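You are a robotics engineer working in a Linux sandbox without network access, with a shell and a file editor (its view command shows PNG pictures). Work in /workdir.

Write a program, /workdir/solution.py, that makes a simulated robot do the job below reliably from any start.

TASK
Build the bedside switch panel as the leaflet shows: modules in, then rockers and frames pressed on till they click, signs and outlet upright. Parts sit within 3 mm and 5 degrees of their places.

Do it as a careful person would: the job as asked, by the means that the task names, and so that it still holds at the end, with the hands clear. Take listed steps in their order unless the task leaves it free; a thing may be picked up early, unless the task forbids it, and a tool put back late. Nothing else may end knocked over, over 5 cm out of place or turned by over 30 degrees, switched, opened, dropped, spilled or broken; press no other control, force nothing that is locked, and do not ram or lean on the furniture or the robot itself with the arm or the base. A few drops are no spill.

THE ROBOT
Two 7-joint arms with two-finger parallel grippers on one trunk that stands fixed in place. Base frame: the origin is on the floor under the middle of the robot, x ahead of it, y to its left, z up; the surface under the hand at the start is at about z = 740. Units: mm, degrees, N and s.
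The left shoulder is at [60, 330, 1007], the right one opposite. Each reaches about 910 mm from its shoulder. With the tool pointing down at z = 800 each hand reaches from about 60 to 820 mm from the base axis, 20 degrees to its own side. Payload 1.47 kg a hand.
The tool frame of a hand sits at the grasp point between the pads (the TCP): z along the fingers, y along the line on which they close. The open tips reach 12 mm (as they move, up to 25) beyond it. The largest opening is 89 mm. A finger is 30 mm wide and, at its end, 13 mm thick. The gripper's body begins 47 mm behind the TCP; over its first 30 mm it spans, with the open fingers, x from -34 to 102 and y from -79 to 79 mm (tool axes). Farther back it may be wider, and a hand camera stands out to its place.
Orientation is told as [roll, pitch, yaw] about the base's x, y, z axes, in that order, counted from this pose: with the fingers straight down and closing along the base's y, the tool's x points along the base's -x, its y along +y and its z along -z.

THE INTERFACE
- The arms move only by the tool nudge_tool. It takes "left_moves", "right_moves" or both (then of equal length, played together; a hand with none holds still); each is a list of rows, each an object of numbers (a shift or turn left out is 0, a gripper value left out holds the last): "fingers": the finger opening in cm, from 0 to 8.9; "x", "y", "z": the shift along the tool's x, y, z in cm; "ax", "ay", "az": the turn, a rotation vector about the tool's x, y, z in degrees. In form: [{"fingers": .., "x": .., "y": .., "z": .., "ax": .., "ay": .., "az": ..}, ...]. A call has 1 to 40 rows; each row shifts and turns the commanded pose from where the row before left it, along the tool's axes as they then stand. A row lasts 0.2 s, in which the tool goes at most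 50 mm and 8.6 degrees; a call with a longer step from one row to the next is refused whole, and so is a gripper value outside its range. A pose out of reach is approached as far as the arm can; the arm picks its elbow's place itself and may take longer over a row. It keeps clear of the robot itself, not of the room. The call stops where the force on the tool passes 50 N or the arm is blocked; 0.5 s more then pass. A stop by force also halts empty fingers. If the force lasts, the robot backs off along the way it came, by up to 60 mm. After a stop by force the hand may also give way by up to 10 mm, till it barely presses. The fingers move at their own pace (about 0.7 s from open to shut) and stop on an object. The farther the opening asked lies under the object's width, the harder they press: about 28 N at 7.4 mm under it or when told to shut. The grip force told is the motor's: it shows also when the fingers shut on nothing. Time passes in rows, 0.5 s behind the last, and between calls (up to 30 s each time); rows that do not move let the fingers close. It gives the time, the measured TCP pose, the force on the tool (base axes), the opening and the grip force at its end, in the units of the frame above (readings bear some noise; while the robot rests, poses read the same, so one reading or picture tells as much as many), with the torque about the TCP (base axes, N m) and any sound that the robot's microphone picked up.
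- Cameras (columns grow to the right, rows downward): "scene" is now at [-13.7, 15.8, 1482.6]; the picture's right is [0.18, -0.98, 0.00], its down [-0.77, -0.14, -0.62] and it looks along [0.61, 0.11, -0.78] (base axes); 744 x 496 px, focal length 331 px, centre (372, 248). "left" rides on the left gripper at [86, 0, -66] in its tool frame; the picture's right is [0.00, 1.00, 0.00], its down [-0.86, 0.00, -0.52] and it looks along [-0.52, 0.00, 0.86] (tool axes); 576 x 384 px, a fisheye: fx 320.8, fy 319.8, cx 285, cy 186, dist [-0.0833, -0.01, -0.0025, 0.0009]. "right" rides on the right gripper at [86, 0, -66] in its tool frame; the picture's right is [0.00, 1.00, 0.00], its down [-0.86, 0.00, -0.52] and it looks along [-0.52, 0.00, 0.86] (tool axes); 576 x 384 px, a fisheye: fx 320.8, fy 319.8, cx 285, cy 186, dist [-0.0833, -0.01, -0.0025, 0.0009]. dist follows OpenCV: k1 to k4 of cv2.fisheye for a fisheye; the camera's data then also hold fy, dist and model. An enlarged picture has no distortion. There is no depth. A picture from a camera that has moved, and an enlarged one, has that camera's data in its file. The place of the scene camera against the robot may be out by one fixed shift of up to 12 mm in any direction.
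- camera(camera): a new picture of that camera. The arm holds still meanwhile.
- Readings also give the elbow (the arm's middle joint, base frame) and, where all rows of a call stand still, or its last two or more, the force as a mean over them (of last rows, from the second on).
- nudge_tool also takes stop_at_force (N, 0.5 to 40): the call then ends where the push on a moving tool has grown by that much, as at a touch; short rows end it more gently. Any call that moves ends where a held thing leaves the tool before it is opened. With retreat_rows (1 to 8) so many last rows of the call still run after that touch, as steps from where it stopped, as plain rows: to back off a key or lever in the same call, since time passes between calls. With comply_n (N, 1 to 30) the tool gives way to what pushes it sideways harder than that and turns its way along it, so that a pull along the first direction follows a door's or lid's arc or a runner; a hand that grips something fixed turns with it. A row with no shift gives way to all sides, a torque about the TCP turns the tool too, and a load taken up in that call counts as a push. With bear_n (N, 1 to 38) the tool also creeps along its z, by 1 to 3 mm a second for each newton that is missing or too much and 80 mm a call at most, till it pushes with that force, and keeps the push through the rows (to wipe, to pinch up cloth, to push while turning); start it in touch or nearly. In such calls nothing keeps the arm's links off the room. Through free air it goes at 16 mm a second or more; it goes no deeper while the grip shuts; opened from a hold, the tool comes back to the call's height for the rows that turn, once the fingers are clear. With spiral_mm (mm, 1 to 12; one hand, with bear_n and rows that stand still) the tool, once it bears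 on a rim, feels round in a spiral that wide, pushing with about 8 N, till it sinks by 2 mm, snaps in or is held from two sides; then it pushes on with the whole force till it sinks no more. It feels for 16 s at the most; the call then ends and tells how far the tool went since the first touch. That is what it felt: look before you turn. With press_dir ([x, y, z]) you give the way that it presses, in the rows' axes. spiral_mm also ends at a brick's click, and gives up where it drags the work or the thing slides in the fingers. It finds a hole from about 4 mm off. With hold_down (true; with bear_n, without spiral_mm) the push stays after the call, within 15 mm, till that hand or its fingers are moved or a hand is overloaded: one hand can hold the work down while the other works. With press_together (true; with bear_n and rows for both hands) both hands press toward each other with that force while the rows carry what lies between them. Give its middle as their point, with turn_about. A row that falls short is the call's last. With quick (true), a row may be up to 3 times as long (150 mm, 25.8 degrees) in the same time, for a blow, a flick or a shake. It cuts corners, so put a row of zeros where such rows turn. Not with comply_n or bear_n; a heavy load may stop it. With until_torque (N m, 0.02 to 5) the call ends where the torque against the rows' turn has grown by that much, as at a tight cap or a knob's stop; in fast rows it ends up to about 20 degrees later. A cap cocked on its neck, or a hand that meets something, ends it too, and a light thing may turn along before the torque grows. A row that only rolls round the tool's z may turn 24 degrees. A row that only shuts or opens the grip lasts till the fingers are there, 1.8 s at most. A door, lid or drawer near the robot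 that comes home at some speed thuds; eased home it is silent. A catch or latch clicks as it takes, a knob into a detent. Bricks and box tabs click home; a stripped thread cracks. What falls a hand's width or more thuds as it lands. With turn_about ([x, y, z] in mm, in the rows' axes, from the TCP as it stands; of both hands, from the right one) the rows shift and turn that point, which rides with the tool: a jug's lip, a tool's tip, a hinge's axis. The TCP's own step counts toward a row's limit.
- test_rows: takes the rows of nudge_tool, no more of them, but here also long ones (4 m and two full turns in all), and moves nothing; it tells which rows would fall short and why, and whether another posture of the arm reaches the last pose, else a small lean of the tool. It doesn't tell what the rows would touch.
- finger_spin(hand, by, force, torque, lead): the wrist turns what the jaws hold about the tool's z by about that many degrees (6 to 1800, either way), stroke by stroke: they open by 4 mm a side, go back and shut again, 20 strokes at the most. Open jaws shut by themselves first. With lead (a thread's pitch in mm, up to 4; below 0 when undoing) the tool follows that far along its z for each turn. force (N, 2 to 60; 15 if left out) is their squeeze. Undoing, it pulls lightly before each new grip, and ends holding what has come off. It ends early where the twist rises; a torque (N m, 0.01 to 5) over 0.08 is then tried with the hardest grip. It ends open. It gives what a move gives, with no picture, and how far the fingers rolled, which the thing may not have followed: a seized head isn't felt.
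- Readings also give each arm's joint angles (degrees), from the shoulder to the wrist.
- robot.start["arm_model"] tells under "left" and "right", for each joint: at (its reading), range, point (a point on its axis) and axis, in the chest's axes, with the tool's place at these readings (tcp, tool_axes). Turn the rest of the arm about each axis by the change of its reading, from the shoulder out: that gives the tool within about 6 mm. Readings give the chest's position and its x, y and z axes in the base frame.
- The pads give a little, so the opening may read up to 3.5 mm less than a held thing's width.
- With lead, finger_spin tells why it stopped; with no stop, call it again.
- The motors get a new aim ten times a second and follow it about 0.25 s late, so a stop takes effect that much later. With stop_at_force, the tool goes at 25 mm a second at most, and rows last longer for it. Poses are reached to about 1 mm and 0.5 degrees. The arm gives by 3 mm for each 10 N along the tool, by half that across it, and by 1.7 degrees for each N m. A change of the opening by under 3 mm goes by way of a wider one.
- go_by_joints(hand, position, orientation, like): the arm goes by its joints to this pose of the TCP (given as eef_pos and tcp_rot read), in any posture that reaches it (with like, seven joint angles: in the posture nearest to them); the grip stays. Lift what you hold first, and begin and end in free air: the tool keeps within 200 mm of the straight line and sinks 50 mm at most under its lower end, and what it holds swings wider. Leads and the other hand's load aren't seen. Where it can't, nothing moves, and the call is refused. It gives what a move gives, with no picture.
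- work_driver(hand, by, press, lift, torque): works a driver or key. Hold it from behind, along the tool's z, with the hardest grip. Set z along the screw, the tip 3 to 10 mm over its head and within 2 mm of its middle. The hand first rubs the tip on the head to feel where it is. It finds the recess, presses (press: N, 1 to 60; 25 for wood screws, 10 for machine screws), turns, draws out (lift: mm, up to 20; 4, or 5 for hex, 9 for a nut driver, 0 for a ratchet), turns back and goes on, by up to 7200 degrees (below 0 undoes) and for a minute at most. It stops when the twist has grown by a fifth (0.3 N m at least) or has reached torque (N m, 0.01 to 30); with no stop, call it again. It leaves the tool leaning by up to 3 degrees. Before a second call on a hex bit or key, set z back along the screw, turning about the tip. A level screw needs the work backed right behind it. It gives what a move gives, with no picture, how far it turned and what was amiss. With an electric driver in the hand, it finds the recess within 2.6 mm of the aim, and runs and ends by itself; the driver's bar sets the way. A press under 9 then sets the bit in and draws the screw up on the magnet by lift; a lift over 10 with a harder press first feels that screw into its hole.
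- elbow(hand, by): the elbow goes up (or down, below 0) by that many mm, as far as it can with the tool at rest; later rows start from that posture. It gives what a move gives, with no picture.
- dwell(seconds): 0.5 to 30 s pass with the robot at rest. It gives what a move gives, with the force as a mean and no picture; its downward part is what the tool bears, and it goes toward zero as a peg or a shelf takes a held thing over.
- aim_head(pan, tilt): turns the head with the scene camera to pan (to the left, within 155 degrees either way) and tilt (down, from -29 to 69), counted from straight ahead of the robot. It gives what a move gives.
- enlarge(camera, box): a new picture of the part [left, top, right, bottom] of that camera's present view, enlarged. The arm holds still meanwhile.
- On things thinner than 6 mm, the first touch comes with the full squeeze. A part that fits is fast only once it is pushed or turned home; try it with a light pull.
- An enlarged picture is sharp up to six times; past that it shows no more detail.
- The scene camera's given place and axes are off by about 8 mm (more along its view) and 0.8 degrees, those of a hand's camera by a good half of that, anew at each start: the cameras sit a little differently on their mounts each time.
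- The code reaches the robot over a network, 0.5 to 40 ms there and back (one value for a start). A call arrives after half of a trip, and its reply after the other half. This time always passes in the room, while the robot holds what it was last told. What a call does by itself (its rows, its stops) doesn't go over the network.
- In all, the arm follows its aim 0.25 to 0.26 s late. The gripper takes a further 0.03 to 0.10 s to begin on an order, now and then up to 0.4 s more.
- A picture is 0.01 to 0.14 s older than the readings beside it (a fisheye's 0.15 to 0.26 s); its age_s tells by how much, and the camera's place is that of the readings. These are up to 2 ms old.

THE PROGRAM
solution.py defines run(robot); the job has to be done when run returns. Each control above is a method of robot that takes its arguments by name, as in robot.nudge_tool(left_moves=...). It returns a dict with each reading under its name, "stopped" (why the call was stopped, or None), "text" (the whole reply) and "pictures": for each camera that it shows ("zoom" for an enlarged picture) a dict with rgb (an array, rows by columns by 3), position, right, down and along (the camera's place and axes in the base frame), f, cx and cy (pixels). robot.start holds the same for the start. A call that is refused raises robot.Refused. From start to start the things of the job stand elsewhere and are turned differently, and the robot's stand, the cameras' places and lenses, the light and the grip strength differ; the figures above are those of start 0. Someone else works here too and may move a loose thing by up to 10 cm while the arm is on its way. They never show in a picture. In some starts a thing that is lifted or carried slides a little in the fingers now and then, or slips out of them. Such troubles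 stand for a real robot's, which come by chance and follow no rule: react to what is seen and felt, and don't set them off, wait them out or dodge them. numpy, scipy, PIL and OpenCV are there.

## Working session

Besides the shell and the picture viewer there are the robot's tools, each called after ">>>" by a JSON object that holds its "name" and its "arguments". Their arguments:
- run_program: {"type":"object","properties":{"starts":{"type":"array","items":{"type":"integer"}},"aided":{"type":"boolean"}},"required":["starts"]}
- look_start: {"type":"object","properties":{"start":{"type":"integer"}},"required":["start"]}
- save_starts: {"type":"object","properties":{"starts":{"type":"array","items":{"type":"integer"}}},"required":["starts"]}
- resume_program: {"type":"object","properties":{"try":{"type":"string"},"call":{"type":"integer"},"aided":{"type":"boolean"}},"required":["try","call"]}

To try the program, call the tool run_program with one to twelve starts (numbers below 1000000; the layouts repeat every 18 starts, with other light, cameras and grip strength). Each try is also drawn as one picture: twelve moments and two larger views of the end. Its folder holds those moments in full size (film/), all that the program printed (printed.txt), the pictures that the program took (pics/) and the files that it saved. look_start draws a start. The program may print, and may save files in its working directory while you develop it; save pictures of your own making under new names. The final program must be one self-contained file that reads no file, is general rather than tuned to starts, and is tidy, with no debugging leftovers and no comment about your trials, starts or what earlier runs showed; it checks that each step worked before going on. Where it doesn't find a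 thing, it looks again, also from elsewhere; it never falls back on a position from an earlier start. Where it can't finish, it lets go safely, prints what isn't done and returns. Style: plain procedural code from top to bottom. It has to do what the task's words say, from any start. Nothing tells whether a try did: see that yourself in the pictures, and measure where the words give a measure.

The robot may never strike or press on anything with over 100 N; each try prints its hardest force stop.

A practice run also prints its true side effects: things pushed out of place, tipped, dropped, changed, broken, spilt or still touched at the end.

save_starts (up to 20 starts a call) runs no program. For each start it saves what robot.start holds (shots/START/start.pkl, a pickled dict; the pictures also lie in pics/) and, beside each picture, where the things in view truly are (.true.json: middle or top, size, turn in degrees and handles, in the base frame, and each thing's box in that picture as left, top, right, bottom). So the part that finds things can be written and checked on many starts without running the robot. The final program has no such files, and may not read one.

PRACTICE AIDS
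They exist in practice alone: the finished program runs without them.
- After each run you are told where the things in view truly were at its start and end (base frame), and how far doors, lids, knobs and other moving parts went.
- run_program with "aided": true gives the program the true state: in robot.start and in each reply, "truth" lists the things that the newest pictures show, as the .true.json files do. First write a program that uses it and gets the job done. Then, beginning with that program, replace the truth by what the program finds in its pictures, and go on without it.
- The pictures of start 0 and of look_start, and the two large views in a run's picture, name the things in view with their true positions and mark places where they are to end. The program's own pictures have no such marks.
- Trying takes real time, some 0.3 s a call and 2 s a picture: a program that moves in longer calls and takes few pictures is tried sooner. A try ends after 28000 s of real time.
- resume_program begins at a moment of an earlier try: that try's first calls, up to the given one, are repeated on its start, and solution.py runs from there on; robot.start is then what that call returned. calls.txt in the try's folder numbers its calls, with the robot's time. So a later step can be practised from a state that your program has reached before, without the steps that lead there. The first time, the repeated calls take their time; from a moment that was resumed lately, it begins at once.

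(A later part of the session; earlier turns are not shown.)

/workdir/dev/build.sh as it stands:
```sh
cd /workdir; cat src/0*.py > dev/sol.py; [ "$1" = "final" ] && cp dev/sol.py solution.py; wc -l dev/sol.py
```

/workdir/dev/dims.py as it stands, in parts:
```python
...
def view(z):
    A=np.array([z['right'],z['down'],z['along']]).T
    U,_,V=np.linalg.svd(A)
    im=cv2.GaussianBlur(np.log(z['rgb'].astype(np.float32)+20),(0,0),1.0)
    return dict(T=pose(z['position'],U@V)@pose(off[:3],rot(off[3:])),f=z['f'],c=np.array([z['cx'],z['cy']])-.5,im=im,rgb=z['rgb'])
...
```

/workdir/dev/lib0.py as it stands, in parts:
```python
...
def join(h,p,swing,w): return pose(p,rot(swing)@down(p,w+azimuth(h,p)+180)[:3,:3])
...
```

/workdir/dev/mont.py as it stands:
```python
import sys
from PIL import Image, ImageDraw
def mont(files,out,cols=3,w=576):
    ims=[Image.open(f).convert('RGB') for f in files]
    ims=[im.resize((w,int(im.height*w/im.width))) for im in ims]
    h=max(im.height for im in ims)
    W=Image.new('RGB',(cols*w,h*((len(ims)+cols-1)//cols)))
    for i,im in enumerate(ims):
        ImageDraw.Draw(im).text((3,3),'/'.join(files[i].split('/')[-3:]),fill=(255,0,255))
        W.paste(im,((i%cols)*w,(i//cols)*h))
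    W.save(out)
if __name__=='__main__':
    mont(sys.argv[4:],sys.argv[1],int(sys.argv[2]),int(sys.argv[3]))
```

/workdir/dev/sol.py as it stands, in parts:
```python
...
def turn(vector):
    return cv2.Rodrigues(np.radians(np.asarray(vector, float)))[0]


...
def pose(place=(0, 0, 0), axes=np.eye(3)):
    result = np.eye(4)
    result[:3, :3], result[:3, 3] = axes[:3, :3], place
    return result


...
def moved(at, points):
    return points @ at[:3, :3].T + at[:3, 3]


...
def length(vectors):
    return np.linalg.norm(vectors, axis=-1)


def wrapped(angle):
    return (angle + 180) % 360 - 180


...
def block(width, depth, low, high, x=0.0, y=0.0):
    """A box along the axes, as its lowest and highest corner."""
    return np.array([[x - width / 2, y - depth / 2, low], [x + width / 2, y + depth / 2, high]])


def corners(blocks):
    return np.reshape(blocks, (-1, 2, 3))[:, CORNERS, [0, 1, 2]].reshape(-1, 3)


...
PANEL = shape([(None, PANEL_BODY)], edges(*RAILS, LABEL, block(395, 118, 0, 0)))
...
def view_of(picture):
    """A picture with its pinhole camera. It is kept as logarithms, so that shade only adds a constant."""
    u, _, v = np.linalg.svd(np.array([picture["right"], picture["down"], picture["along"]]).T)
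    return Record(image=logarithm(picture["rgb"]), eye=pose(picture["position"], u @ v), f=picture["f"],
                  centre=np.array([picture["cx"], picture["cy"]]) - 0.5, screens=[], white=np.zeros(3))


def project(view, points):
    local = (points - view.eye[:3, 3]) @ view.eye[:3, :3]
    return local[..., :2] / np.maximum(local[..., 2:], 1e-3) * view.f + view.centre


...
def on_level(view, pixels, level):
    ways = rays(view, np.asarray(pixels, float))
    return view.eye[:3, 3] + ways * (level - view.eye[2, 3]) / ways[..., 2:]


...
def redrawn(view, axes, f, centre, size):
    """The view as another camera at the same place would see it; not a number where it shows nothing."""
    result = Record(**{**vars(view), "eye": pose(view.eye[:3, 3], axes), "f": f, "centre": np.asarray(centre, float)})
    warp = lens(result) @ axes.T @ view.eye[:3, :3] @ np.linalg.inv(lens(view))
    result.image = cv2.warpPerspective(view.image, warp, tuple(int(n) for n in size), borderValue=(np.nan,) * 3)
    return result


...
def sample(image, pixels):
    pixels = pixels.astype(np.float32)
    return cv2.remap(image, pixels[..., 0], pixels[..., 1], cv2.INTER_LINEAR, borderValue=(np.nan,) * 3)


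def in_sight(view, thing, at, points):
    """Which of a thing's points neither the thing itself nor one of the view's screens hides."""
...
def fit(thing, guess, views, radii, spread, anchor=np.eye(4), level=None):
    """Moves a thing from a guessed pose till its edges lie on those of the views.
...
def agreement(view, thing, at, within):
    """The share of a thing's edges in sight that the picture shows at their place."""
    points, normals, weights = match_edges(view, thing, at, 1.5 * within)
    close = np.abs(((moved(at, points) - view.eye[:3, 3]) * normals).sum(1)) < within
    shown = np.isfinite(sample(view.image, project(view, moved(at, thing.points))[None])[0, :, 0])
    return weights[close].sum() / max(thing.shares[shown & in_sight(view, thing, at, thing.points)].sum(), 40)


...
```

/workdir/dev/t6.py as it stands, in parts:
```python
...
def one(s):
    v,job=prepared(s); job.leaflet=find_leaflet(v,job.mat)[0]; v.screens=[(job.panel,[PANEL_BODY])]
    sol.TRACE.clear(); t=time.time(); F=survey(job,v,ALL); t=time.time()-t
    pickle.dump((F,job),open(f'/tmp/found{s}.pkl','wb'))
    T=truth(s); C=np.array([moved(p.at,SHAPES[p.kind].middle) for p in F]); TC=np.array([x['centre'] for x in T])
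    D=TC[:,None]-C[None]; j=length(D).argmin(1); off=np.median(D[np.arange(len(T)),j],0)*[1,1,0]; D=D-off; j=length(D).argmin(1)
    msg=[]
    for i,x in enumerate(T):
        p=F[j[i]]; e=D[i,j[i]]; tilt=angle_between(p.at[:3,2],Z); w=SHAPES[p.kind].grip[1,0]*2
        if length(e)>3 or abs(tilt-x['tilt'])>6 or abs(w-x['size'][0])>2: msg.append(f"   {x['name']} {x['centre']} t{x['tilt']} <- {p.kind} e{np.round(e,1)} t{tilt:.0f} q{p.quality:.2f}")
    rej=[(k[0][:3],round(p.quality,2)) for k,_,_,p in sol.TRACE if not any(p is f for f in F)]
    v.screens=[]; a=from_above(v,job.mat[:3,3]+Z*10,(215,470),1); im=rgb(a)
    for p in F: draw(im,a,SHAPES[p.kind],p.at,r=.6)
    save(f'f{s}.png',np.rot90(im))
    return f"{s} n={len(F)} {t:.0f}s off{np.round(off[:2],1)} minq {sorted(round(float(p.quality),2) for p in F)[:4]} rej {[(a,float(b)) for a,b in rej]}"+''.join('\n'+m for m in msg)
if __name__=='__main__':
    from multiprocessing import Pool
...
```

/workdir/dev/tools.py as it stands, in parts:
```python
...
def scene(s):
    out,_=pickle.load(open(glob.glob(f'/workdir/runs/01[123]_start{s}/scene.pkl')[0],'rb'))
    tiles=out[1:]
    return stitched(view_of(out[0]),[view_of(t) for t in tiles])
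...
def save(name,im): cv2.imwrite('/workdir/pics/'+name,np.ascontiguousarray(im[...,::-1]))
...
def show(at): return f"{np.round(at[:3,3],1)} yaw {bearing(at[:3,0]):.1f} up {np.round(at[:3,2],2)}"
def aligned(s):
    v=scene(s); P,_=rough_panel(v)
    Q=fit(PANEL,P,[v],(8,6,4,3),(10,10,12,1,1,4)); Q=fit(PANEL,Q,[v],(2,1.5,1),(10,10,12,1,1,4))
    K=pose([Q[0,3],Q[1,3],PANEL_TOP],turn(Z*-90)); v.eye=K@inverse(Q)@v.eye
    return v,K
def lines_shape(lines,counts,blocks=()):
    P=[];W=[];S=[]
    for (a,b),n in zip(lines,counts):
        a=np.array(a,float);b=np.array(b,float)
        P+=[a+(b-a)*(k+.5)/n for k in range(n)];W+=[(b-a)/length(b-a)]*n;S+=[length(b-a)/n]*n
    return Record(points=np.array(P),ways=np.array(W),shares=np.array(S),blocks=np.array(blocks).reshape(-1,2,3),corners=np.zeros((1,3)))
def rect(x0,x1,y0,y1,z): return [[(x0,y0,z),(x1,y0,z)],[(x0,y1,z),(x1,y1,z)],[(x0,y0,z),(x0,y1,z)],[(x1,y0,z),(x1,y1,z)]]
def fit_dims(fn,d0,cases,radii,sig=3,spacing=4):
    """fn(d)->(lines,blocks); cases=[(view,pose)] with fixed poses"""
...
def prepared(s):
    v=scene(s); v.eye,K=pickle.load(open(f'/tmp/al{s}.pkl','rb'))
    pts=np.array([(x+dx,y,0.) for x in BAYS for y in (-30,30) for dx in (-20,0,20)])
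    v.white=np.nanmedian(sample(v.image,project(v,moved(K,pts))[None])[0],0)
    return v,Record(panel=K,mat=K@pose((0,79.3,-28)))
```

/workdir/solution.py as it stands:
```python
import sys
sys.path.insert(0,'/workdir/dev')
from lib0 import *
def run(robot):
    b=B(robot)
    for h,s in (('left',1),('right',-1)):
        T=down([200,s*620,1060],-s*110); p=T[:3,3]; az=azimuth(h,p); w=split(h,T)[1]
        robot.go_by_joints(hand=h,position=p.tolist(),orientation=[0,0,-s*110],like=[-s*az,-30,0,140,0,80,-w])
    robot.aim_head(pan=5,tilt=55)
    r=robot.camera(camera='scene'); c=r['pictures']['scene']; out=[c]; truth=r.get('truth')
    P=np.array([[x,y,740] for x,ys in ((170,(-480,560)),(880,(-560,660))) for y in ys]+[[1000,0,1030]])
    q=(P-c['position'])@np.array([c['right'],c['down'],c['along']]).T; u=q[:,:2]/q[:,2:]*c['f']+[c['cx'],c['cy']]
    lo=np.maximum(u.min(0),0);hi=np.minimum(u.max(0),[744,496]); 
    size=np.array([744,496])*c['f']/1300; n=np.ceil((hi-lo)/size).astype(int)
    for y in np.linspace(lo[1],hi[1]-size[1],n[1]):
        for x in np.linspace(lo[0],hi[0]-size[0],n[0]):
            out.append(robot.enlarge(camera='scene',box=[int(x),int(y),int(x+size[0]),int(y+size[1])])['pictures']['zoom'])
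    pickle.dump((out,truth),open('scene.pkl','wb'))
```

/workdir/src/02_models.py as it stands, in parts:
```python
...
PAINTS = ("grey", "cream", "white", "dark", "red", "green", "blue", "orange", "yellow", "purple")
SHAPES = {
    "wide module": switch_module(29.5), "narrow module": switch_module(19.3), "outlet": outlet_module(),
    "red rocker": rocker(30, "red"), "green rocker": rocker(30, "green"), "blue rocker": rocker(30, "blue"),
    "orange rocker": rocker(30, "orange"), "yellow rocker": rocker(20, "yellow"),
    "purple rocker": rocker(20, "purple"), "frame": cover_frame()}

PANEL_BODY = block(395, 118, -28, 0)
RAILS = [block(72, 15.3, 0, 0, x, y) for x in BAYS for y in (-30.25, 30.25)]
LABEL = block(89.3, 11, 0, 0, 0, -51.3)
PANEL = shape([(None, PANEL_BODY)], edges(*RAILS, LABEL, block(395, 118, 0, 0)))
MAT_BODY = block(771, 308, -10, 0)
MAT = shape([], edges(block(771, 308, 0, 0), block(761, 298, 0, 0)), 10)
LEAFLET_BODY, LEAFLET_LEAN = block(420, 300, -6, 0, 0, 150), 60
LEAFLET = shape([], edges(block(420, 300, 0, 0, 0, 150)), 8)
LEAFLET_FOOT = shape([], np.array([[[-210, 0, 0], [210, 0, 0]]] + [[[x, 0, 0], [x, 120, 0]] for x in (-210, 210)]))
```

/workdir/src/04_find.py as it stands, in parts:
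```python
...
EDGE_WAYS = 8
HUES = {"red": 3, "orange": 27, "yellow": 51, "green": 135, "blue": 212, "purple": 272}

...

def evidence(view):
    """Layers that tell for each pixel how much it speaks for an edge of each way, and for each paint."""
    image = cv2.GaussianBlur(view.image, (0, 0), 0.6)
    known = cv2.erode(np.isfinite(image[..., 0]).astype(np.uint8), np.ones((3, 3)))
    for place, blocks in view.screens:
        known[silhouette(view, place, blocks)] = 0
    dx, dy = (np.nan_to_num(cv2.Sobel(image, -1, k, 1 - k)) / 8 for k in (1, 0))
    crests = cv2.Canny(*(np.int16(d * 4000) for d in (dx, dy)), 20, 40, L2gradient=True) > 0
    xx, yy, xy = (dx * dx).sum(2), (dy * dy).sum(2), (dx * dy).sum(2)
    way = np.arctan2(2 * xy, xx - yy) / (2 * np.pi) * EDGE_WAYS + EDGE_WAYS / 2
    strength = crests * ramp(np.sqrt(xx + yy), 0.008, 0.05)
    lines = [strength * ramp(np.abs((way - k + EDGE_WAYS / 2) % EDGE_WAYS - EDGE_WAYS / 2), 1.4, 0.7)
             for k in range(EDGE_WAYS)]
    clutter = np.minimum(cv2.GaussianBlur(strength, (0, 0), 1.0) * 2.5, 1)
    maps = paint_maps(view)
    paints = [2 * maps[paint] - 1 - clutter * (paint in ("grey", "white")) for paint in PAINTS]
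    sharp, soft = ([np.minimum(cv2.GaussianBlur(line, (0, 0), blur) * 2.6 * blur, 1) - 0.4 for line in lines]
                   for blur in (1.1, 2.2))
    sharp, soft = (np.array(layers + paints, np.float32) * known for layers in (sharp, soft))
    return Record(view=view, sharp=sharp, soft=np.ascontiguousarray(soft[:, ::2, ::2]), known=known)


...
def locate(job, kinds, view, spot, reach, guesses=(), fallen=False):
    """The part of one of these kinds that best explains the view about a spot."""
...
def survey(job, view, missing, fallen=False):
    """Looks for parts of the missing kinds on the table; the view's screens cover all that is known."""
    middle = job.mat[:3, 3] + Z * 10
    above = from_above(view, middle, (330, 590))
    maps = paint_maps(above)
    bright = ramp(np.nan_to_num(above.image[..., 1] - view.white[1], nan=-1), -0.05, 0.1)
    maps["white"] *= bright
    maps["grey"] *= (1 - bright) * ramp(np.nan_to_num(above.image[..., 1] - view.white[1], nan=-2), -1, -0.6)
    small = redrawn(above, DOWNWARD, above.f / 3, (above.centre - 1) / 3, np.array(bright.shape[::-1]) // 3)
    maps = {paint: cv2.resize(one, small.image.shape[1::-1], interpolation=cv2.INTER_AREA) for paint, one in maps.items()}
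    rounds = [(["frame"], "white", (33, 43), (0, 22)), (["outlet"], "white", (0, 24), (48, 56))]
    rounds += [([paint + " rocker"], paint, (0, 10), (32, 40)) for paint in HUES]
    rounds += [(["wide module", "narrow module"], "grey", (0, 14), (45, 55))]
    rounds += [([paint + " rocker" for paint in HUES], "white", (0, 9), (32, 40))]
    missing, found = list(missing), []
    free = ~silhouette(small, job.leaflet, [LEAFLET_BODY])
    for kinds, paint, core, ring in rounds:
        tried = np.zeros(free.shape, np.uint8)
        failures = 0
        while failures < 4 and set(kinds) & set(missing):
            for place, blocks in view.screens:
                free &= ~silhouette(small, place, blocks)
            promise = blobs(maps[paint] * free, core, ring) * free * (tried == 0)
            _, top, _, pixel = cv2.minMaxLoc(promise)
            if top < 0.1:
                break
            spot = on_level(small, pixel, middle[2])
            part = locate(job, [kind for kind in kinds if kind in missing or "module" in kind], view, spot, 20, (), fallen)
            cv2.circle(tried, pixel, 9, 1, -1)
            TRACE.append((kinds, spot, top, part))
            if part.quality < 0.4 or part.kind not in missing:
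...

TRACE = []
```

```bash
cd /workdir; cat > dev/t7.py <<'E'
from tools import *
L=[z for z in pickle.load(open('/workdir/runs/008_start0/log.pkl','rb')) if z['tag']=='panel']
fix=pose([.28,.87,-1.53],turn([-.17,.24,.06])); K=pose([430.66,139.5,776.2],turn(Z*-89.95))
for z in L:
    v=view_of(z); v.eye=v.eye@fix
    Q=fit(PANEL,K,[v],(2,1,.6),(5,5,5,1,1,1)); print(z['tcp'][:3,3],v.eye[:3,3],show(Q),round(agreement(v,PANEL,Q,.3),2))
V=[view_of(z) for z in L]
for v in V: v.eye=v.eye@fix
print(fit_dims(lambda d:(rect(*d,0),[]),[-197.5,197.5,-59,59],[(v,K) for v in V],(3,2,1.5,1)))
E
cd dev; python3 t7.py; grep -h "" ../runs/009_start0/printed.txt | head -30 | cut -c1-200
```

```text
[431.7  -6.8 866.2] [432.78  79.95 932.86] [430.8 139.7 776.8] yaw -90.0 up [0. 0. 1.] 0.96
[426.  167.4 863.3] [426.67 254.05 930.16] [430.5 139.8 776.8] yaw -90.0 up [ 0.01 -0.    1.  ] 0.79
[430.2 130.8 982.1] [ 430.97  216.95 1048.66] [430.8 139.1 776.5] yaw -90.0 up [0.01 0.01 1.  ] 0.61
[ 396.2   89.2 1008. ] [ 482.94   88.32 1075.16] [430.5 139.7 775.1] yaw -89.9 up [ 0.04 -0.    1.  ] 0.82
[426.5  90.7 851.8] [513.34  90.22 918.36] [430.6 139.5 776.6] yaw -90.0 up [ 0. -0.  1.] 0.78
[429.9 104.2 865.9] [430.72  17.86 932.46] [430.7 139.1 776.7] yaw -89.9 up [0. 0. 1.] 0.87
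[429.6  14.9 869.6] [430.32 -71.74 936.56] [430.5 138.9 776.8] yaw -90.0 up [-0.  0.  1.] 0.89
[456.8  62.2 887.4] [531.25 -11.85 920.54] [430.8 139.5 776.4] yaw -90.0 up [-0. -0.  1.] 0.75
[400.6  60.8 885.4] [442.1  101.31 977.87] [430.9 139.2 776.3] yaw -90.0 up [ 0.04 -0.    1.  ] 0.8
[430.7  87.8 894.3] [375.68 154.22 961.36] [430.5 139.4 776.7] yaw -90.0 up [-0.  0.  1.] 0.78
(array([-199.42,  199.2 ,  -59.51,   59.61]), np.float64(0.19048499228240734))
home 3.8 (3) l [330.3, 559.8, 1019.8] [-0.1, 0.3, -139.9] err [ 0.3 -0.2 -0.2] F [0.3, 0.1, -0.6] op 88.7 0.0 
home 6.2 (4) r [450.0, -100.3, 949.9] [-0.1, 0.1, -90.0] err [ 0.  -0.3 -0.1] F [0.0, -0.8, 0.4] op 88.6 0.1 
exact 4 [-0.5 -0.5 -0.2] [0.1 0.1 0. ]
grip 17.2 (14) r [548.1, -16.0, 794.3] [-0.1, 0.1, -90.0] err [ 0.2  0.  -0.6] F [-0.2, 0.0, 0.3] op 49.1 27.9 
lift 18.2 (17) r [549.6, -15.5, 877.6] [0.0, 0.1, -90.0] err [1.7 0.5 2.7] F [-0.5, 1.1, 0.0] op 49.1 26.9 
exact 1 [ 0.   0.  -0.6] [ 0.  -0.3  0.1]
down 24.1 (24) r [432.2, 200.8, 822.3] [0.3, 0.0, -89.9] err [0. 0. 0.] F [-0.3, -0.3, 0.4] op 49.1 27.2 ["stopped in row 8 (right hand): the force on the tool changed by as much as was asked; the com
bottom at -0.10000000000013642
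raw 30.4 (34) r [428.5, 198.8, 801.4] [-0.1, -0.2, -89.5] err [0. 0. 0.] F [-0.1, 0.4, 0.7] op 49.1 27.3 ['the right tool went since the first touch: [-3.7, -2.1, -20.9]', 'stopped in row 3 (right han
bottom at -21.000000000000114
bear5 31.7 (36) r [428.6, 199.1, 801.2] [0.0, -0.1, -89.5] err [0. 0. 0.] F [-2.9, -3.3, 5.2] op 49.1 27.6 
bottom at -21.200000000000045
bear10 33.0 (38) r [428.8, 199.3, 801.2] [0.0, -0.1, -89.5] err [0. 0. 0.] F [-3.0, -4.9, 8.6] op 49.1 27.3 
bottom at -21.200000000000045
bear15 34.3 (40) r [429.0, 199.4, 801.0] [0.0, -0.1, -89.5] err [0. 0. 0.] F [-5.5, -8.2, 14.4] op 49.1 27.9 
bottom at -21.40000000000009
bear20 35.6 (42) r [429.0, 199.5, 800.9] [0.0, 0.0, -89.5] err [0. 0. 0.] F [-6.1, -10.1, 20.5] op 49.1 27.9 
bottom at -21.500000000000114
grip 37.4 (44) r [428.8, 199.2, 800.9] [0.0, 0.0, -89.5] err [-0.2 -0.3  0. ] F [0.3, 0.3, 0.8] op 61.9 0.0 
up 38.5 (45) r [431.5, 201.2, 827.5] [-0.1, -0.1, -89.5] err [  2.5   1.7 -13.4] F [-0.7, -0.4, 0.4] op 61.9 0.0 
exact 4 [ 0.5 -0.4  0.9] [-0.1  1.3  0.6]
grip 48.6 (58) r [527.8, 125.0, 799.8] [-1.5, 0.4, -89.4] err [-0.5  2.7  8.7] F [-8.7, -5.0, 28.4] op 49.1 27.4 
lift 49.7 (59) r [526.1, 120.6, 858.5] [-0.3, -0.1, -90.2] err [ -2.2  -1.7 -12.6] F [-0.3, 0.1, 0.6] op 49.1 26.2 
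exact 4 [0.1 0.2 0.8] [ 1.1 -0.3 -0.1]
down 58.0 (72) r [430.7, 74.4, 828.5] [0.1, 0.9, -90.1] err [0. 0. 0.] F [-0.5, -0.8, 2.1] op 49.1 26.5 ["stopped in row 4 (right hand): the force on the tool changed by as much as was asked; the comm
bottom at 6.099999999999909
raw 74.9 (96) r [427.8, 74.2, 828.6] [0.4, 1.0, -89.6] err [0. 0. 0.] F [1.2, -0.9, 9.1] op 49.1 25.8 ['the right tool went since the first touch: [-3.1, -0.4, 0.1]']
bottom at 6.199999999999932
bear5 76.2 (99) r [426.5, 73.7, 828.3] [0.5, 1.1, -90.1] err [0. 0. 0.] F [0.7, -0.2, 5.4] op 49.1 26.0 
bottom at 5.899999999999864
```

```bash
cd /workdir; python3 - <<'E'
s=open('src/02_models.py').read()
s=s.replace('block(395, 118, -28, 0)','block(398.7, 119.2, -28, 0)').replace('block(395, 118, 0, 0)','block(398.7, 119.2, 0, 0)').replace('block(89.3, 11, 0, 0, 0, -51.3)','block(90, 11, 0, 0, 0, -51.8)')
s=s.replace('block(771, 308,','block(778, 311,').replace('block(761, 298,','block(768, 301,').replace('block(420, 300, -6, 0, 0, 150)','block(423, 302, -6, 0, 0, 151)').replace('block(420, 300, 0, 0, 0, 150)','block(423, 302, 0, 0, 0, 151)').replace('210','211.5')
open('src/02_models.py','w').write(s)
E
sed -i 's/pose((0,79.3,-28))/pose((0,80,-28))/' dev/tools.py; sh dev/build.sh
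cat > dev/t7.py <<'E'
from tools import *
from collections import defaultdict
acc=defaultdict(list); cases=[]; zs=[]
for s in list(range(18))+[18,23,30]:
    F,old=pickle.load(open(f'/tmp/found{s}.pkl','rb'))
    v,K=aligned(s); pickle.dump((v.eye,K),open(f'/tmp/al{s}.pkl','wb'))
    if s%5==0: print(s,fit_dims(lambda d:(rect(*d,-28),[]),[-384,384,-70,235.5],[(v,K)],(2,1.5,1))[0],fit_dims(lambda d:(rect(*d,0),[]),[-45,45,-57,-46],[(v,K)],(1.5,1,1))[0])
    v,job=prepared(s)
    for p in F:
        th=SHAPES[p.kind]; at=p.at.copy(); at[:2,3]=K[:2,3]+(at[:2,3]-old.panel[:2,3])*[1.004,1.009]
        ok=in_sight(v,th,at,th.spots); c=sample(v.image,project(v,moved(at,th.spots))[None])[0]-v.white
        up=(th.facings@at[:3,:3].T)[:,2]/length(th.facings)>.7
        for k in np.unique(th.paints):
            for u in (0,1):
                m=ok&(th.paints==k)&(up==u)
                if m.sum()>1 and (u or k in (0,2)):
                    r,g,b=np.nanmedian(c[m],0); acc[PAINTS[k],u].append([r-b,g-(r+b)/2,g,np.degrees(np.arctan2(3**.5*(g-b),2*r-g-b)),np.hypot(.87*(r-b),g-(r+b)/2)])
for k,a in sorted(acc.items()): print(k,len(a),*[np.percentile(np.array(a)[:,i],[2,50,98]) for i in range(5)])
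E
cd dev; python3 t7.py
```

```text
588 dev/sol.py
0 [-384.25  384.26  -70.49  235.49] [-45.21  45.34 -57.2  -45.82]
5 [-384.33  383.42  -70.13  234.68] [-45.03  44.9  -57.35 -46.37]
10 [-383.95  383.6   -70.4   234.91] [-45.08  44.9  -57.18 -46.23]
15 [-383.83  384.54  -70.39  235.54] [-45.23  45.27 -57.34 -45.91]
30 [-383.47  383.97  -70.55  234.93] [-45.11  45.05 -57.02 -45.93]
('blue', 1) 20 [-1.18 -1.1  -0.96] [-0.02  0.03  0.06] [-0.62 -0.46 -0.31] [-153.32 -151.85 -148.59] [0.84 0.95 1.03]
('cream', 1) 83 [-0.02  0.13  0.15] [-0.01  0.04  0.05] [0.09 0.24 0.33] [-112.42   48.78   54.27] [0.01 0.12 0.14]
('dark', 1) 141 [nan nan nan] [nan nan nan] [nan nan nan] [nan nan nan] [nan nan nan]
('green', 1) 21 [-0.19 -0.17 -0.12] [0.6  0.68 0.7 ] [-0.24 -0.12 -0.05] [130.08 131.92 134.7 ] [0.61 0.69 0.72]
('grey', 0) 116 [-0.14 -0.04  0.07] [-0.02  0.01  0.03] [-1.26 -0.84 -0.15] [-175.52 -147.02  173.42] [0.01 0.04 0.13]
('grey', 1) 83 [-0.07 -0.03 -0.01] [-0.    0.01  0.01] [-0.25 -0.07  0.03] [-179.17 -165.62  178.55] [0.01 0.02 0.06]
('orange', 1) 5 [1.31 1.36 1.62] [0.12 0.13 0.25] [-0.36 -0.24 -0.18] [36.08 36.41 40.  ] [1.15 1.2  1.43]
('purple', 1) 19 [-0.32 -0.28 -0.21] [-0.57 -0.54 -0.41] [-0.9  -0.69 -0.53] [-87.97 -84.06 -81.79] [0.45 0.6  0.62]
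('red', 1) 20 [0.66 1.2  1.31] [-0.5  -0.48 -0.25] [-1.67 -0.99 -0.49] [3.3  5.57 8.56] [0.63 1.15 1.23]
('white', 0) 236 [-0.13 -0.01  0.37] [-0.12  0.01  0.15] [-0.86 -0.5   0.27] [-177.66   47.04  176.51] [0.01 0.04 0.36]
('white', 1) 226 [nan nan nan] [nan nan nan] [nan nan nan] [nan nan nan] [nan nan nan]
('yellow', 1) 35 [1.26 1.45 1.68] [0.42 0.57 0.68] [-0.09  0.12  0.21] [50.22 54.41 56.49] [1.2  1.39 1.62]/workdir/dev/t7.py:17: RuntimeWarning: All-NaN slice encountered
  r,g,b=np.nanmedian(c[m],0); acc[PAINTS[k],u].append([r-b,g-(r+b)/2,g,np.degrees(np.arctan2(3**.5*(g-b),2*r-g-b)),np.hypot(.87*(r-b),g-(r+b)/2)])
```

```bash
cd /workdir; python3 - <<'E'
s=open('src/04_find.py').read()
a=s.index('HUES = {'); b=s.index('def evidence')
s=s[:a]+'''COLOURS = {"red": (5, 1.0), "orange": (36, 1.2), "yellow": (54, 1.4), "green": (132, 0.68), "blue": (208, 0.95),
           "purple": (276, 0.6)}


def ramp(values, zero, one):
    return np.clip((values - zero) / (one - zero), 0, 1)


def paint_maps(view):
    """For each paint, how much each pixel looks like it, from 0 to 1."""
    image = np.nan_to_num(view.image - view.white.astype(np.float32))
    red, green, blue = np.moveaxis(cv2.GaussianBlur(image, (0, 0), 0.8), 2, 0)
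    warmth, tint = red - blue, green - (red + blue) / 2
    hue, depth = np.degrees(np.arctan2(1.732 * (green - blue), 2 * red - green - blue)), np.hypot(0.866 * warmth, tint)
    above_ground = green - cv2.blur(green, (31, 31))
    plain = ramp(np.abs(tint), 0.11, 0.05)
    maps = {"grey": plain * ramp(warmth, -0.14, -0.07) * ramp(warmth, 0.12, 0.05),
            "white": plain * ramp(np.abs(warmth), 0.17, 0.08) * ramp(above_ground, -0.5, 0),
            "cream": ramp(above_ground, 0.05, 0.2) * ramp(depth, 0.35, 0.2), "dark": ramp(above_ground, -0.1, -0.4)}
    for paint, (own_hue, own_depth) in COLOURS.items():
        tolerance = (14, 7) if own_hue < 60 else (35, 20)
        maps[paint] = ramp(depth / own_depth, 0.35, 0.6) * ramp(np.abs(wrapped(hue - own_hue)), *tolerance)
    return maps


'''+s[b:]
s=s.replace('in HUES','in COLOURS').replace('-0.05, 0.1)','0.06, 0.17)').replace('"grey", (0, 14), (45, 55))','"grey", (0, 14), None)')
s=s.replace("            promise = blobs","            DBG[paint] = maps[paint] * free\n            promise = blobs").replace("TRACE = []","TRACE = []\nDBG = {}")
open('src/04_find.py','w').write(s)
s=open('dev/t6.py').read()
s=s.replace("if length(e)>3 or abs(tilt-x['tilt'])>6 or abs(w-x['size'][0])>2: msg.append(f\"   {x['name']} {x['centre']} t{x['tilt']} <- {p.kind} e{np.round(e,1)} t{tilt:.0f} q{p.quality:.2f}\")",
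"if length(e)>25: msg.append(f\"MISS {x['name']} {x['centre'][:2]} t{x['tilt']}\")\n        elif length(e)>3.5 or abs(tilt-x['tilt'])>7 or abs(w-x['size'][0])>2: msg.append(f\"{p.kind}{'!' if abs(w-x['size'][0])>2 else ''} e{np.round(e)} t{tilt:.0f}/{x['tilt']}\")")
s=s.replace("''.join('\\n'+m for m in msg)","' '+'; '.join(msg)").replace(" off{np.round(off[:2],1)}","").replace("[:4]} rej {[(a,float(b)) for a,b in rej]}","[:2]} rej {len(rej)} {max([float(b) for a,b in rej],default=0)}")
s=s.replace("    save(f'f{s}.png'","    save(f'g{s}.png',np.rot90(np.dstack([sol.DBG['grey']*255]*3).astype(np.uint8)))\n    save(f'f{s}.png'")
open('dev/t6.py','w').write(s)
E
sh dev/build.sh; cd dev; OMP_NUM_THREADS=1 OPENBLAS_NUM_THREADS=1 python3 t6.py; python3 mont.py ../pics/m.png 3 590 ../pics/g{3,6,8,11,12,14}.png
```

```text
591 dev/sol.py
0 n=12 11s minq [0.48, 0.5] rej 5 0.37 MISS wide switch module [550.0, 354.0] t0; MISS wide switch module [548.0, -15.0] t0; MISS wide switch module [685.0, 423.0] t19; MISS wide switch module [706.0, 84.0] t87; MISS narrow switch module [706.0, 346.0] t87; MISS narrow switch module [530.0, 120.0] t0; MISS narrow switch module [445.0, 557.0] t75; red rocker e[-10.   2.   7.] t5/0
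1 n=19 16s minq [0.48, 0.51] rej 2 0.07 MISS wide rocker [725.0, 8.0] t20; frame e[-5. -5.  9.] t1/0
2 n=12 12s minq [0.5, 0.53] rej 4 0.31 MISS wide switch module [591.0, 131.0] t0; MISS wide switch module [430.0, -196.0] t0; MISS wide switch module [398.0, 239.0] t0; MISS wide switch module [561.0, -54.0] t0; MISS narrow switch module [344.0, 357.0] t74; MISS narrow switch module [476.0, -71.0] t0; MISS narrow switch module [418.0, 92.0] t0; outlet e[-3.  2.  1.] t8/11; frame e[-3. -2.  8.] t2/0
3 n=12 10s minq [0.56, 0.6] rej 4 0.09 MISS wide switch module [548.0, 132.0] t0; MISS wide switch module [689.0, -60.0] t0; MISS wide switch module [534.0, 349.0] t0; MISS wide switch module [548.0, 2.0] t0; MISS narrow switch module [612.0, 271.0] t0; MISS narrow switch module [562.0, 55.0] t0; MISS narrow switch module [548.0, 202.0] t0
4 n=12 12s minq [0.44, 0.47] rej 4 0.22 MISS wide switch module [432.0, -28.0] t0; MISS wide switch module [516.0, -319.0] t0; MISS wide switch module [521.0, 94.0] t0; MISS wide switch module [525.0, -140.0] t0; MISS narrow switch module [448.0, 117.0] t0; MISS narrow switch module [456.0, -162.0] t0; MISS narrow switch module [587.0, 252.0] t18
5 n=13 13s minq [0.43, 0.47] rej 4 0.19 MISS wide switch module [448.0, 132.0] t0; MISS wide switch module [563.0, -276.0] t0; MISS wide switch module [566.0, 271.0] t0; MISS wide switch module [454.0, 196.0] t0; MISS narrow switch module [482.0, 287.0] t0; MISS narrow switch module [545.0, 175.0] t0; MISS narrow switch module [237.0, 111.0] t0; purple rocker e[ 1. -1. -5.] t11/0
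6 n=12 15s minq [0.4, 0.43] rej 10 0.37 MISS wide switch module [519.0, 11.0] t0; MISS wide switch module [522.0, -182.0] t0; MISS wide switch module [548.0, 275.0] t0; MISS wide switch module [459.0, -182.0] t0; MISS narrow switch module [419.0, 75.0] t0; MISS narrow switch module [589.0, -123.0] t17; MISS narrow switch module [448.0, 7.0] t0; MISS narrow rocker [586.0, -32.0] t0; frame e[-3. -3.  8.] t2/0
7 n=12 15s minq [0.42, 0.46] rej 8 0.37 MISS wide switch module [642.0, 152.0] t0; MISS wide switch module [548.0, -65.0] t0; MISS wide switch module [548.0, 332.0] t0; MISS wide switch module [548.0, 2.0] t0; MISS narrow switch module [668.0, 444.0] t0; MISS narrow switch module [561.0, 78.0] t0; MISS narrow switch module [335.0, 160.0] t0; MISS narrow rocker [674.0, -191.0] t21
8 n=12 15s minq [0.43, 0.49] rej 10 0.24 MISS wide switch module [448.0, 132.0] t0; MISS wide switch module [448.0, -65.0] t0; MISS wide switch module [464.0, 241.0] t0; MISS wide switch module [509.0, 37.0] t0; MISS narrow switch module [551.0, 358.0] t0; MISS narrow switch module [534.0, -23.0] t0; MISS narrow switch module [594.0, 17.0] t0; MISS wide rocker [521.0, -306.0] t20; yellow rocker e[ 1.  1. -3.] t8/0
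9 n=15 18s minq [0.44, 0.47] rej 9 0.34 MISS wide switch module [502.0, -84.0] t0; MISS wide switch module [498.0, 52.0] t0; MISS narrow switch module [536.0, 123.0] t0; MISS narrow switch module [658.0, 351.0] t87; MISS narrow rocker [635.0, -139.0] t0; purple rocker e[ 0.  1. -2.] t9/0
10 n=12 13s minq [0.46, 0.47] rej 6 0.38 MISS wide switch module [548.0, 132.0] t0; MISS wide switch module [548.0, -65.0] t0; MISS wide switch module [667.0, 360.0] t0; MISS wide switch module [557.0, 19.0] t0; MISS narrow switch module [639.0, 106.0] t0; MISS narrow switch module [548.0, 67.0] t0; MISS narrow switch module [548.0, 202.0] t0
11 n=15 17s minq [0.46, 0.46] rej 9 0.15 MISS wide switch module [758.0, 14.0] t87; MISS narrow switch module [648.0, 372.0] t0; MISS narrow switch module [583.0, 56.0] t0; MISS narrow switch module [738.0, 466.0] t17; MISS narrow rocker [731.0, 342.0] t38
12 n=18 23s minq [0.41, 0.42] rej 12 0.21 MISS wide rocker [776.0, -85.0] t18
13 n=12 12s minq [0.4, 0.51] rej 4 0.16 MISS wide switch module [548.0, 82.0] t0; MISS wide switch module [548.0, -115.0] t0; MISS wide switch module [567.0, 261.0] t0; MISS wide switch module [535.0, -31.0] t0; MISS narrow switch module [712.0, 184.0] t87; MISS narrow switch module [582.0, 199.0] t0; MISS narrow switch module [696.0, 308.0] t0; blue rocker e[-3.  2.  1.] t16/17
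14 n=16 16s minq [0.53, 0.57] rej 6 0.37 MISS wide switch module [448.0, -48.0] t0; MISS narrow switch module [517.0, 92.0] t0; MISS narrow switch module [423.0, 49.0] t0
15 n=13 14s minq [0.45, 0.51] rej 5 0.09 MISS wide switch module [692.0, 358.0] t0; MISS wide switch module [486.0, 508.0] t0; MISS wide switch module [715.0, 67.0] t87; MISS narrow switch module [688.0, 464.0] t17; MISS narrow switch module [628.0, 68.0] t0; MISS narrow switch module [559.0, 259.0] t0; frame e[-4. -5.  9.] t1/0
16 n=12 10s minq [0.51, 0.56] rej 4 0.35 MISS wide switch module [639.0, 18.0] t0; MISS wide switch module [463.0, -306.0] t0; MISS wide switch module [383.0, 374.0] t0; MISS wide switch module [498.0, -98.0] t0; MISS narrow switch module [580.0, 141.0] t0; MISS narrow switch module [488.0, -20.0] t0; MISS narrow switch module [295.0, -114.0] t0
17 n=12 12s minq [0.41, 0.48] rej 4 0.16 MISS wide switch module [688.0, 61.0] t16; MISS wide switch module [467.0, -248.0] t0; MISS wide switch module [531.0, 329.0] t0; MISS wide switch module [578.0, 78.0] t0; MISS narrow switch module [691.0, 346.0] t0; MISS narrow switch module [661.0, 160.0] t0; MISS narrow switch module [655.0, 508.0] t0
18 n=12 11s minq [0.51, 0.53] rej 4 0.2 MISS wide switch module [550.0, 354.0] t0; MISS wide switch module [548.0, -15.0] t0; MISS wide switch module [685.0, 423.0] t19; MISS wide switch module [706.0, 84.0] t87; MISS narrow switch module [706.0, 346.0] t87; MISS narrow switch module [530.0, 120.0] t0; MISS narrow switch module [445.0, 557.0] t75; yellow rocker e[ 0.  1. -4.] t8/0
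23 n=12 11s minq [0.49, 0.52] rej 4 0.21 MISS wide switch module [448.0, 132.0] t0; MISS wide switch module [563.0, -276.0] t0; MISS wide switch module [566.0, 271.0] t0; MISS wide switch module [454.0, 196.0] t0; MISS narrow switch module [482.0, 287.0] t0; MISS narrow switch module [545.0, 175.0] t0; MISS narrow switch module [237.0, 111.0] t0; purple rocker e[-5.  3.  7.] t14/0
30 n=19 19s minq [0.43, 0.53] rej 10 0.23 MISS wide rocker [776.0, -85.0] t18
```

View /workdir/pics/m.png

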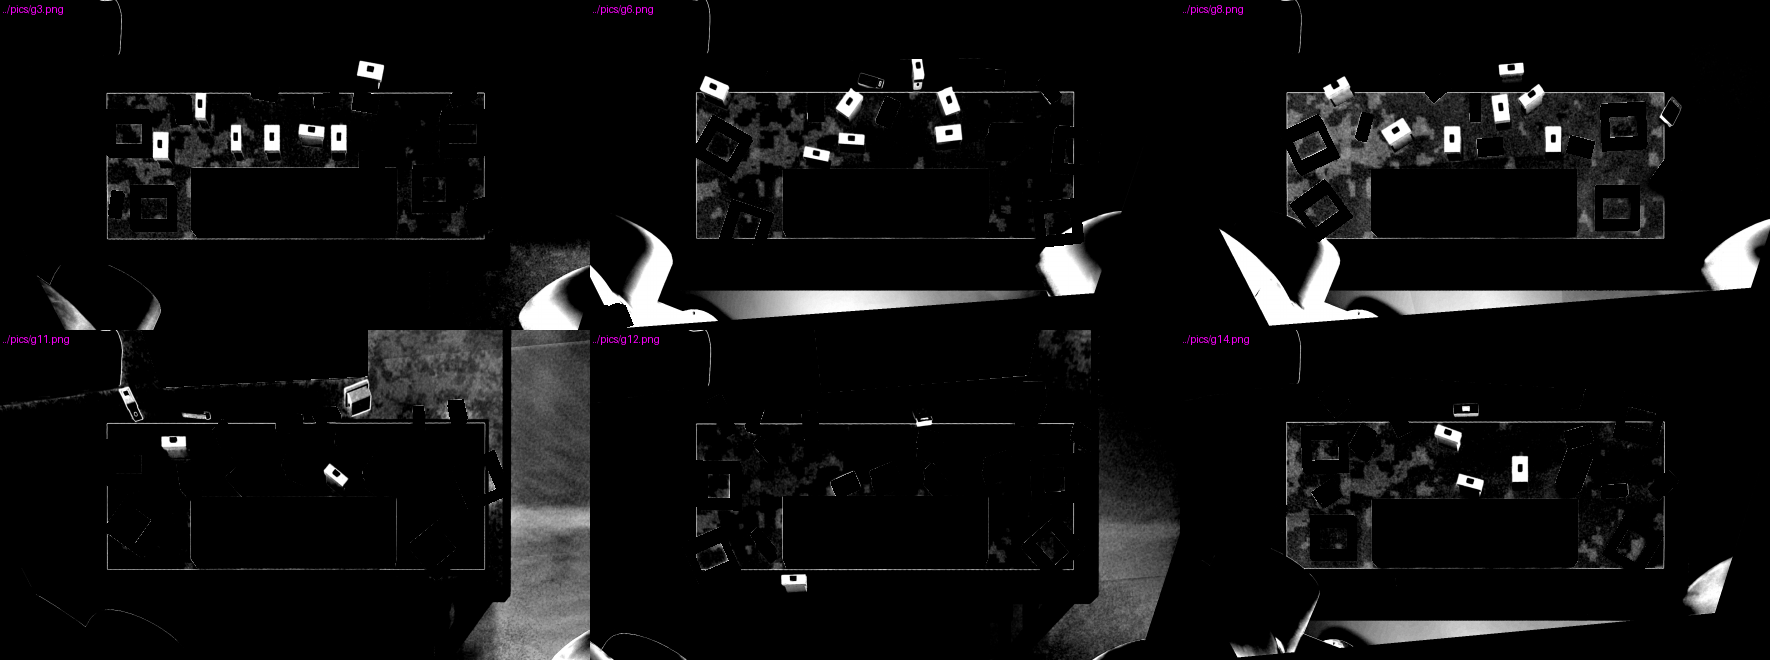

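```bash
cd /workdir; cat > dev/t8.py <<'E'
from tools import *
out,_=pickle.load(open('/workdir/runs/012_start11/scene.pkl','rb'))
W=view_of(out[0])
for t in out[1:]:
    v=view_of(t); a=np.exp(redrawn(W,v.eye[:3,:3],v.f,v.centre,(744,496)).image)-20; b=np.exp(cv2.GaussianBlur(v.image,(0,0),2.5))-20
    r=[]
    for lo,hi in ((20,50),(60,110),(120,220)):
        m=(b[...,1]>lo)&(b[...,1]<hi); r.append(np.nanmedian(a[m]/b[m],0) if m.sum()>100 else '-')
    print(*r)
L=pickle.load(open('/workdir/runs/008_start0/log.pkl','rb'))
fix=pose([.28,.87,-1.53],turn([-.17,.24,.06]))
def views(tag):
    V=[view_of(z) for z in L if z['tag']==tag]
    for v in V: v.eye=v.eye@fix
    return V
def bl(*bs): return [l for b in bs for l in corners(b)[[(a,c) for a in range(8) for c in range(a) if a^c in (1,2,4)]]]
def sh(b): return b+[[.1,.1,.1],[-.1,-.1,-.1]]
def mod(d):
    B=[block(d[0],d[1],d[9],d[2]),block(d[3],d[4],d[2],d[5]),block(d[6],d[7],d[5],d[8])]; return bl(*B),[sh(b) for b in B]
def outl(d):
    B=[block(d[0],d[1],d[6],d[2]),block(d[3],d[4],d[2],d[5])]; return bl(*B),[sh(b) for b in B]
def rock(d):
    B=[block(d[0],d[1],d[3],d[2])]; return bl(*B)+[[(-d[0]/2,d[4],d[2]),(d[0]/2,d[4],d[2])]]+rect(-d[5],d[5],d[6],d[7],d[2]),[sh(b) for b in B]
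def fr(d):
    return bl(block(d[0],d[1],d[5],d[2]),block(d[3],d[4],d[5],d[6])),[sh(b) for b in ([block(d[0],(d[1]-d[4])/2,d[5],min(d[2],d[6]),0,s*(d[1]+d[4])/4) for s in (1,-1)]+[block((d[0]-d[3])/2,d[1],d[5],min(d[2],d[6]),s*(d[0]+d[3])/4) for s in (1,-1)])]
for tag,kind,g,fn,d0 in (('wsm','wide module',(548,-15,-90),mod,[27,41.5,22,29.5,49,30,8,14,34,0]),('nsm','narrow module',(530,120,-90),mod,[17,41.5,22,19.3,49,30,8,14,34,0]),('om','outlet',(548,-93,-90),outl,[57,41.5,22,60,50,36,0]),
   ('nr','purple rocker',(543,72,127),rock,[20,50,8,0,-13,5,-21,-18]),('wr','blue rocker',(660,-102,-109),rock,[30,50,8,0,-13,7.5,-21,-18]),('cf','frame',None,fr,[86,86,12,62,52,0,12])):
    V=views(tag)
    if g is None:
        c=on_level(V[0],V[0].centre*0+288,755); print(c); g=(*c[:2],0)
        job=Record(panel=pose([430.66,139.5,776.2],turn(Z*-89.95))); job.mat=job.panel@pose((0,80,-28)); V[0].white=np.array([5,5,4.93])
        at=locate(job,['frame'],V[0],np.array([583,-240,755.]),30).at
    else: at=pose([g[0],g[1],748.3],turn(Z*g[2]))
    d=np.array(d0,float)
    for k in range(3):
        th=lines_shape(fn(d)[0],[8]*len(fn(d)[0]),fn(d)[1]); th.corners=np.zeros((1,3))
        at=fit(th,at,V,(3,2,1,.6) if k==0 else (1,.6),(5,5,5,.2,.2,5),level=(748.3,.02))
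        d,e=fit_dims(fn,d,[(v,at) for v in V],(1,.7,.5),sig=1,spacing=2)
    print(tag,show(at),d,round(e,2))
E
cd dev; python3 t8.py
```

```text
[1.02 1.02 1.02] [0.98 0.98 0.98] [0.99 0.99 0.99]
[0.64 0.72 0.71] [0.99 1.   1.  ] [1.01 1.01 1.01]
[1.07 1.07 1.08] [1.04 1.04 1.04] [1.02 1.02 1.02]
[0.97 0.97 0.97] [0.98 0.98 0.98] [0.97 0.97 0.97]
[0.97 0.98 0.99] [1. 1. 1.] [1. 1. 1.]
[1.02 1.02 1.02] [1. 1. 1.] [1.01 1.01 1.01]
[0.96 0.96 0.96] [1.27 1.32 1.37] [0.97 0.97 0.97]
[0.98 0.98 0.98] [1.01 1.02 1.03] [0.97 0.97 0.98]
[1.01 1.01 1.02] [1.04 1.04 1.04] [1.04 1.04 1.04]
wsm [548.7 -15.4 748.3] yaw -89.9 up [-0.   -0.01  1.  ] [25.91 42.   22.15 29.11 48.87 29.51  8.47 13.51 33.44 -0.06] 0.12
nsm [530.7 119.5 748.3] yaw -90.0 up [-0. -0.  1.] [16.43 41.27 22.48 19.19 48.64 29.68  7.64 13.34 34.2   0.44] 0.07
om [548.7 -93.4 748.3] yaw -89.9 up [-0. -0.  1.] [56.7  41.33 22.92 59.92 50.04 35.75  0.52] 0.06
nr [543.7  71.4 748.3] yaw 127.2 up [-0. -0.  1.] [ 19.51  49.97   7.91   0.71 -12.94   4.95 -20.57 -17.5 ] 0.04
wr [ 660.6 -102.4  748.3] yaw -108.9 up [-0.  0.  1.] [ 29.53  49.8    7.79   0.51 -13.1    7.36 -20.7  -17.65] 0.04
[ 440.3  -168.94  755.  ]
cf [ 584.2 -243.9  748.3] yaw 82.8 up [0.   0.01 1.  ] [86.17 85.09 11.52 61.35 51.48  0.1  12.32] 0.09
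```

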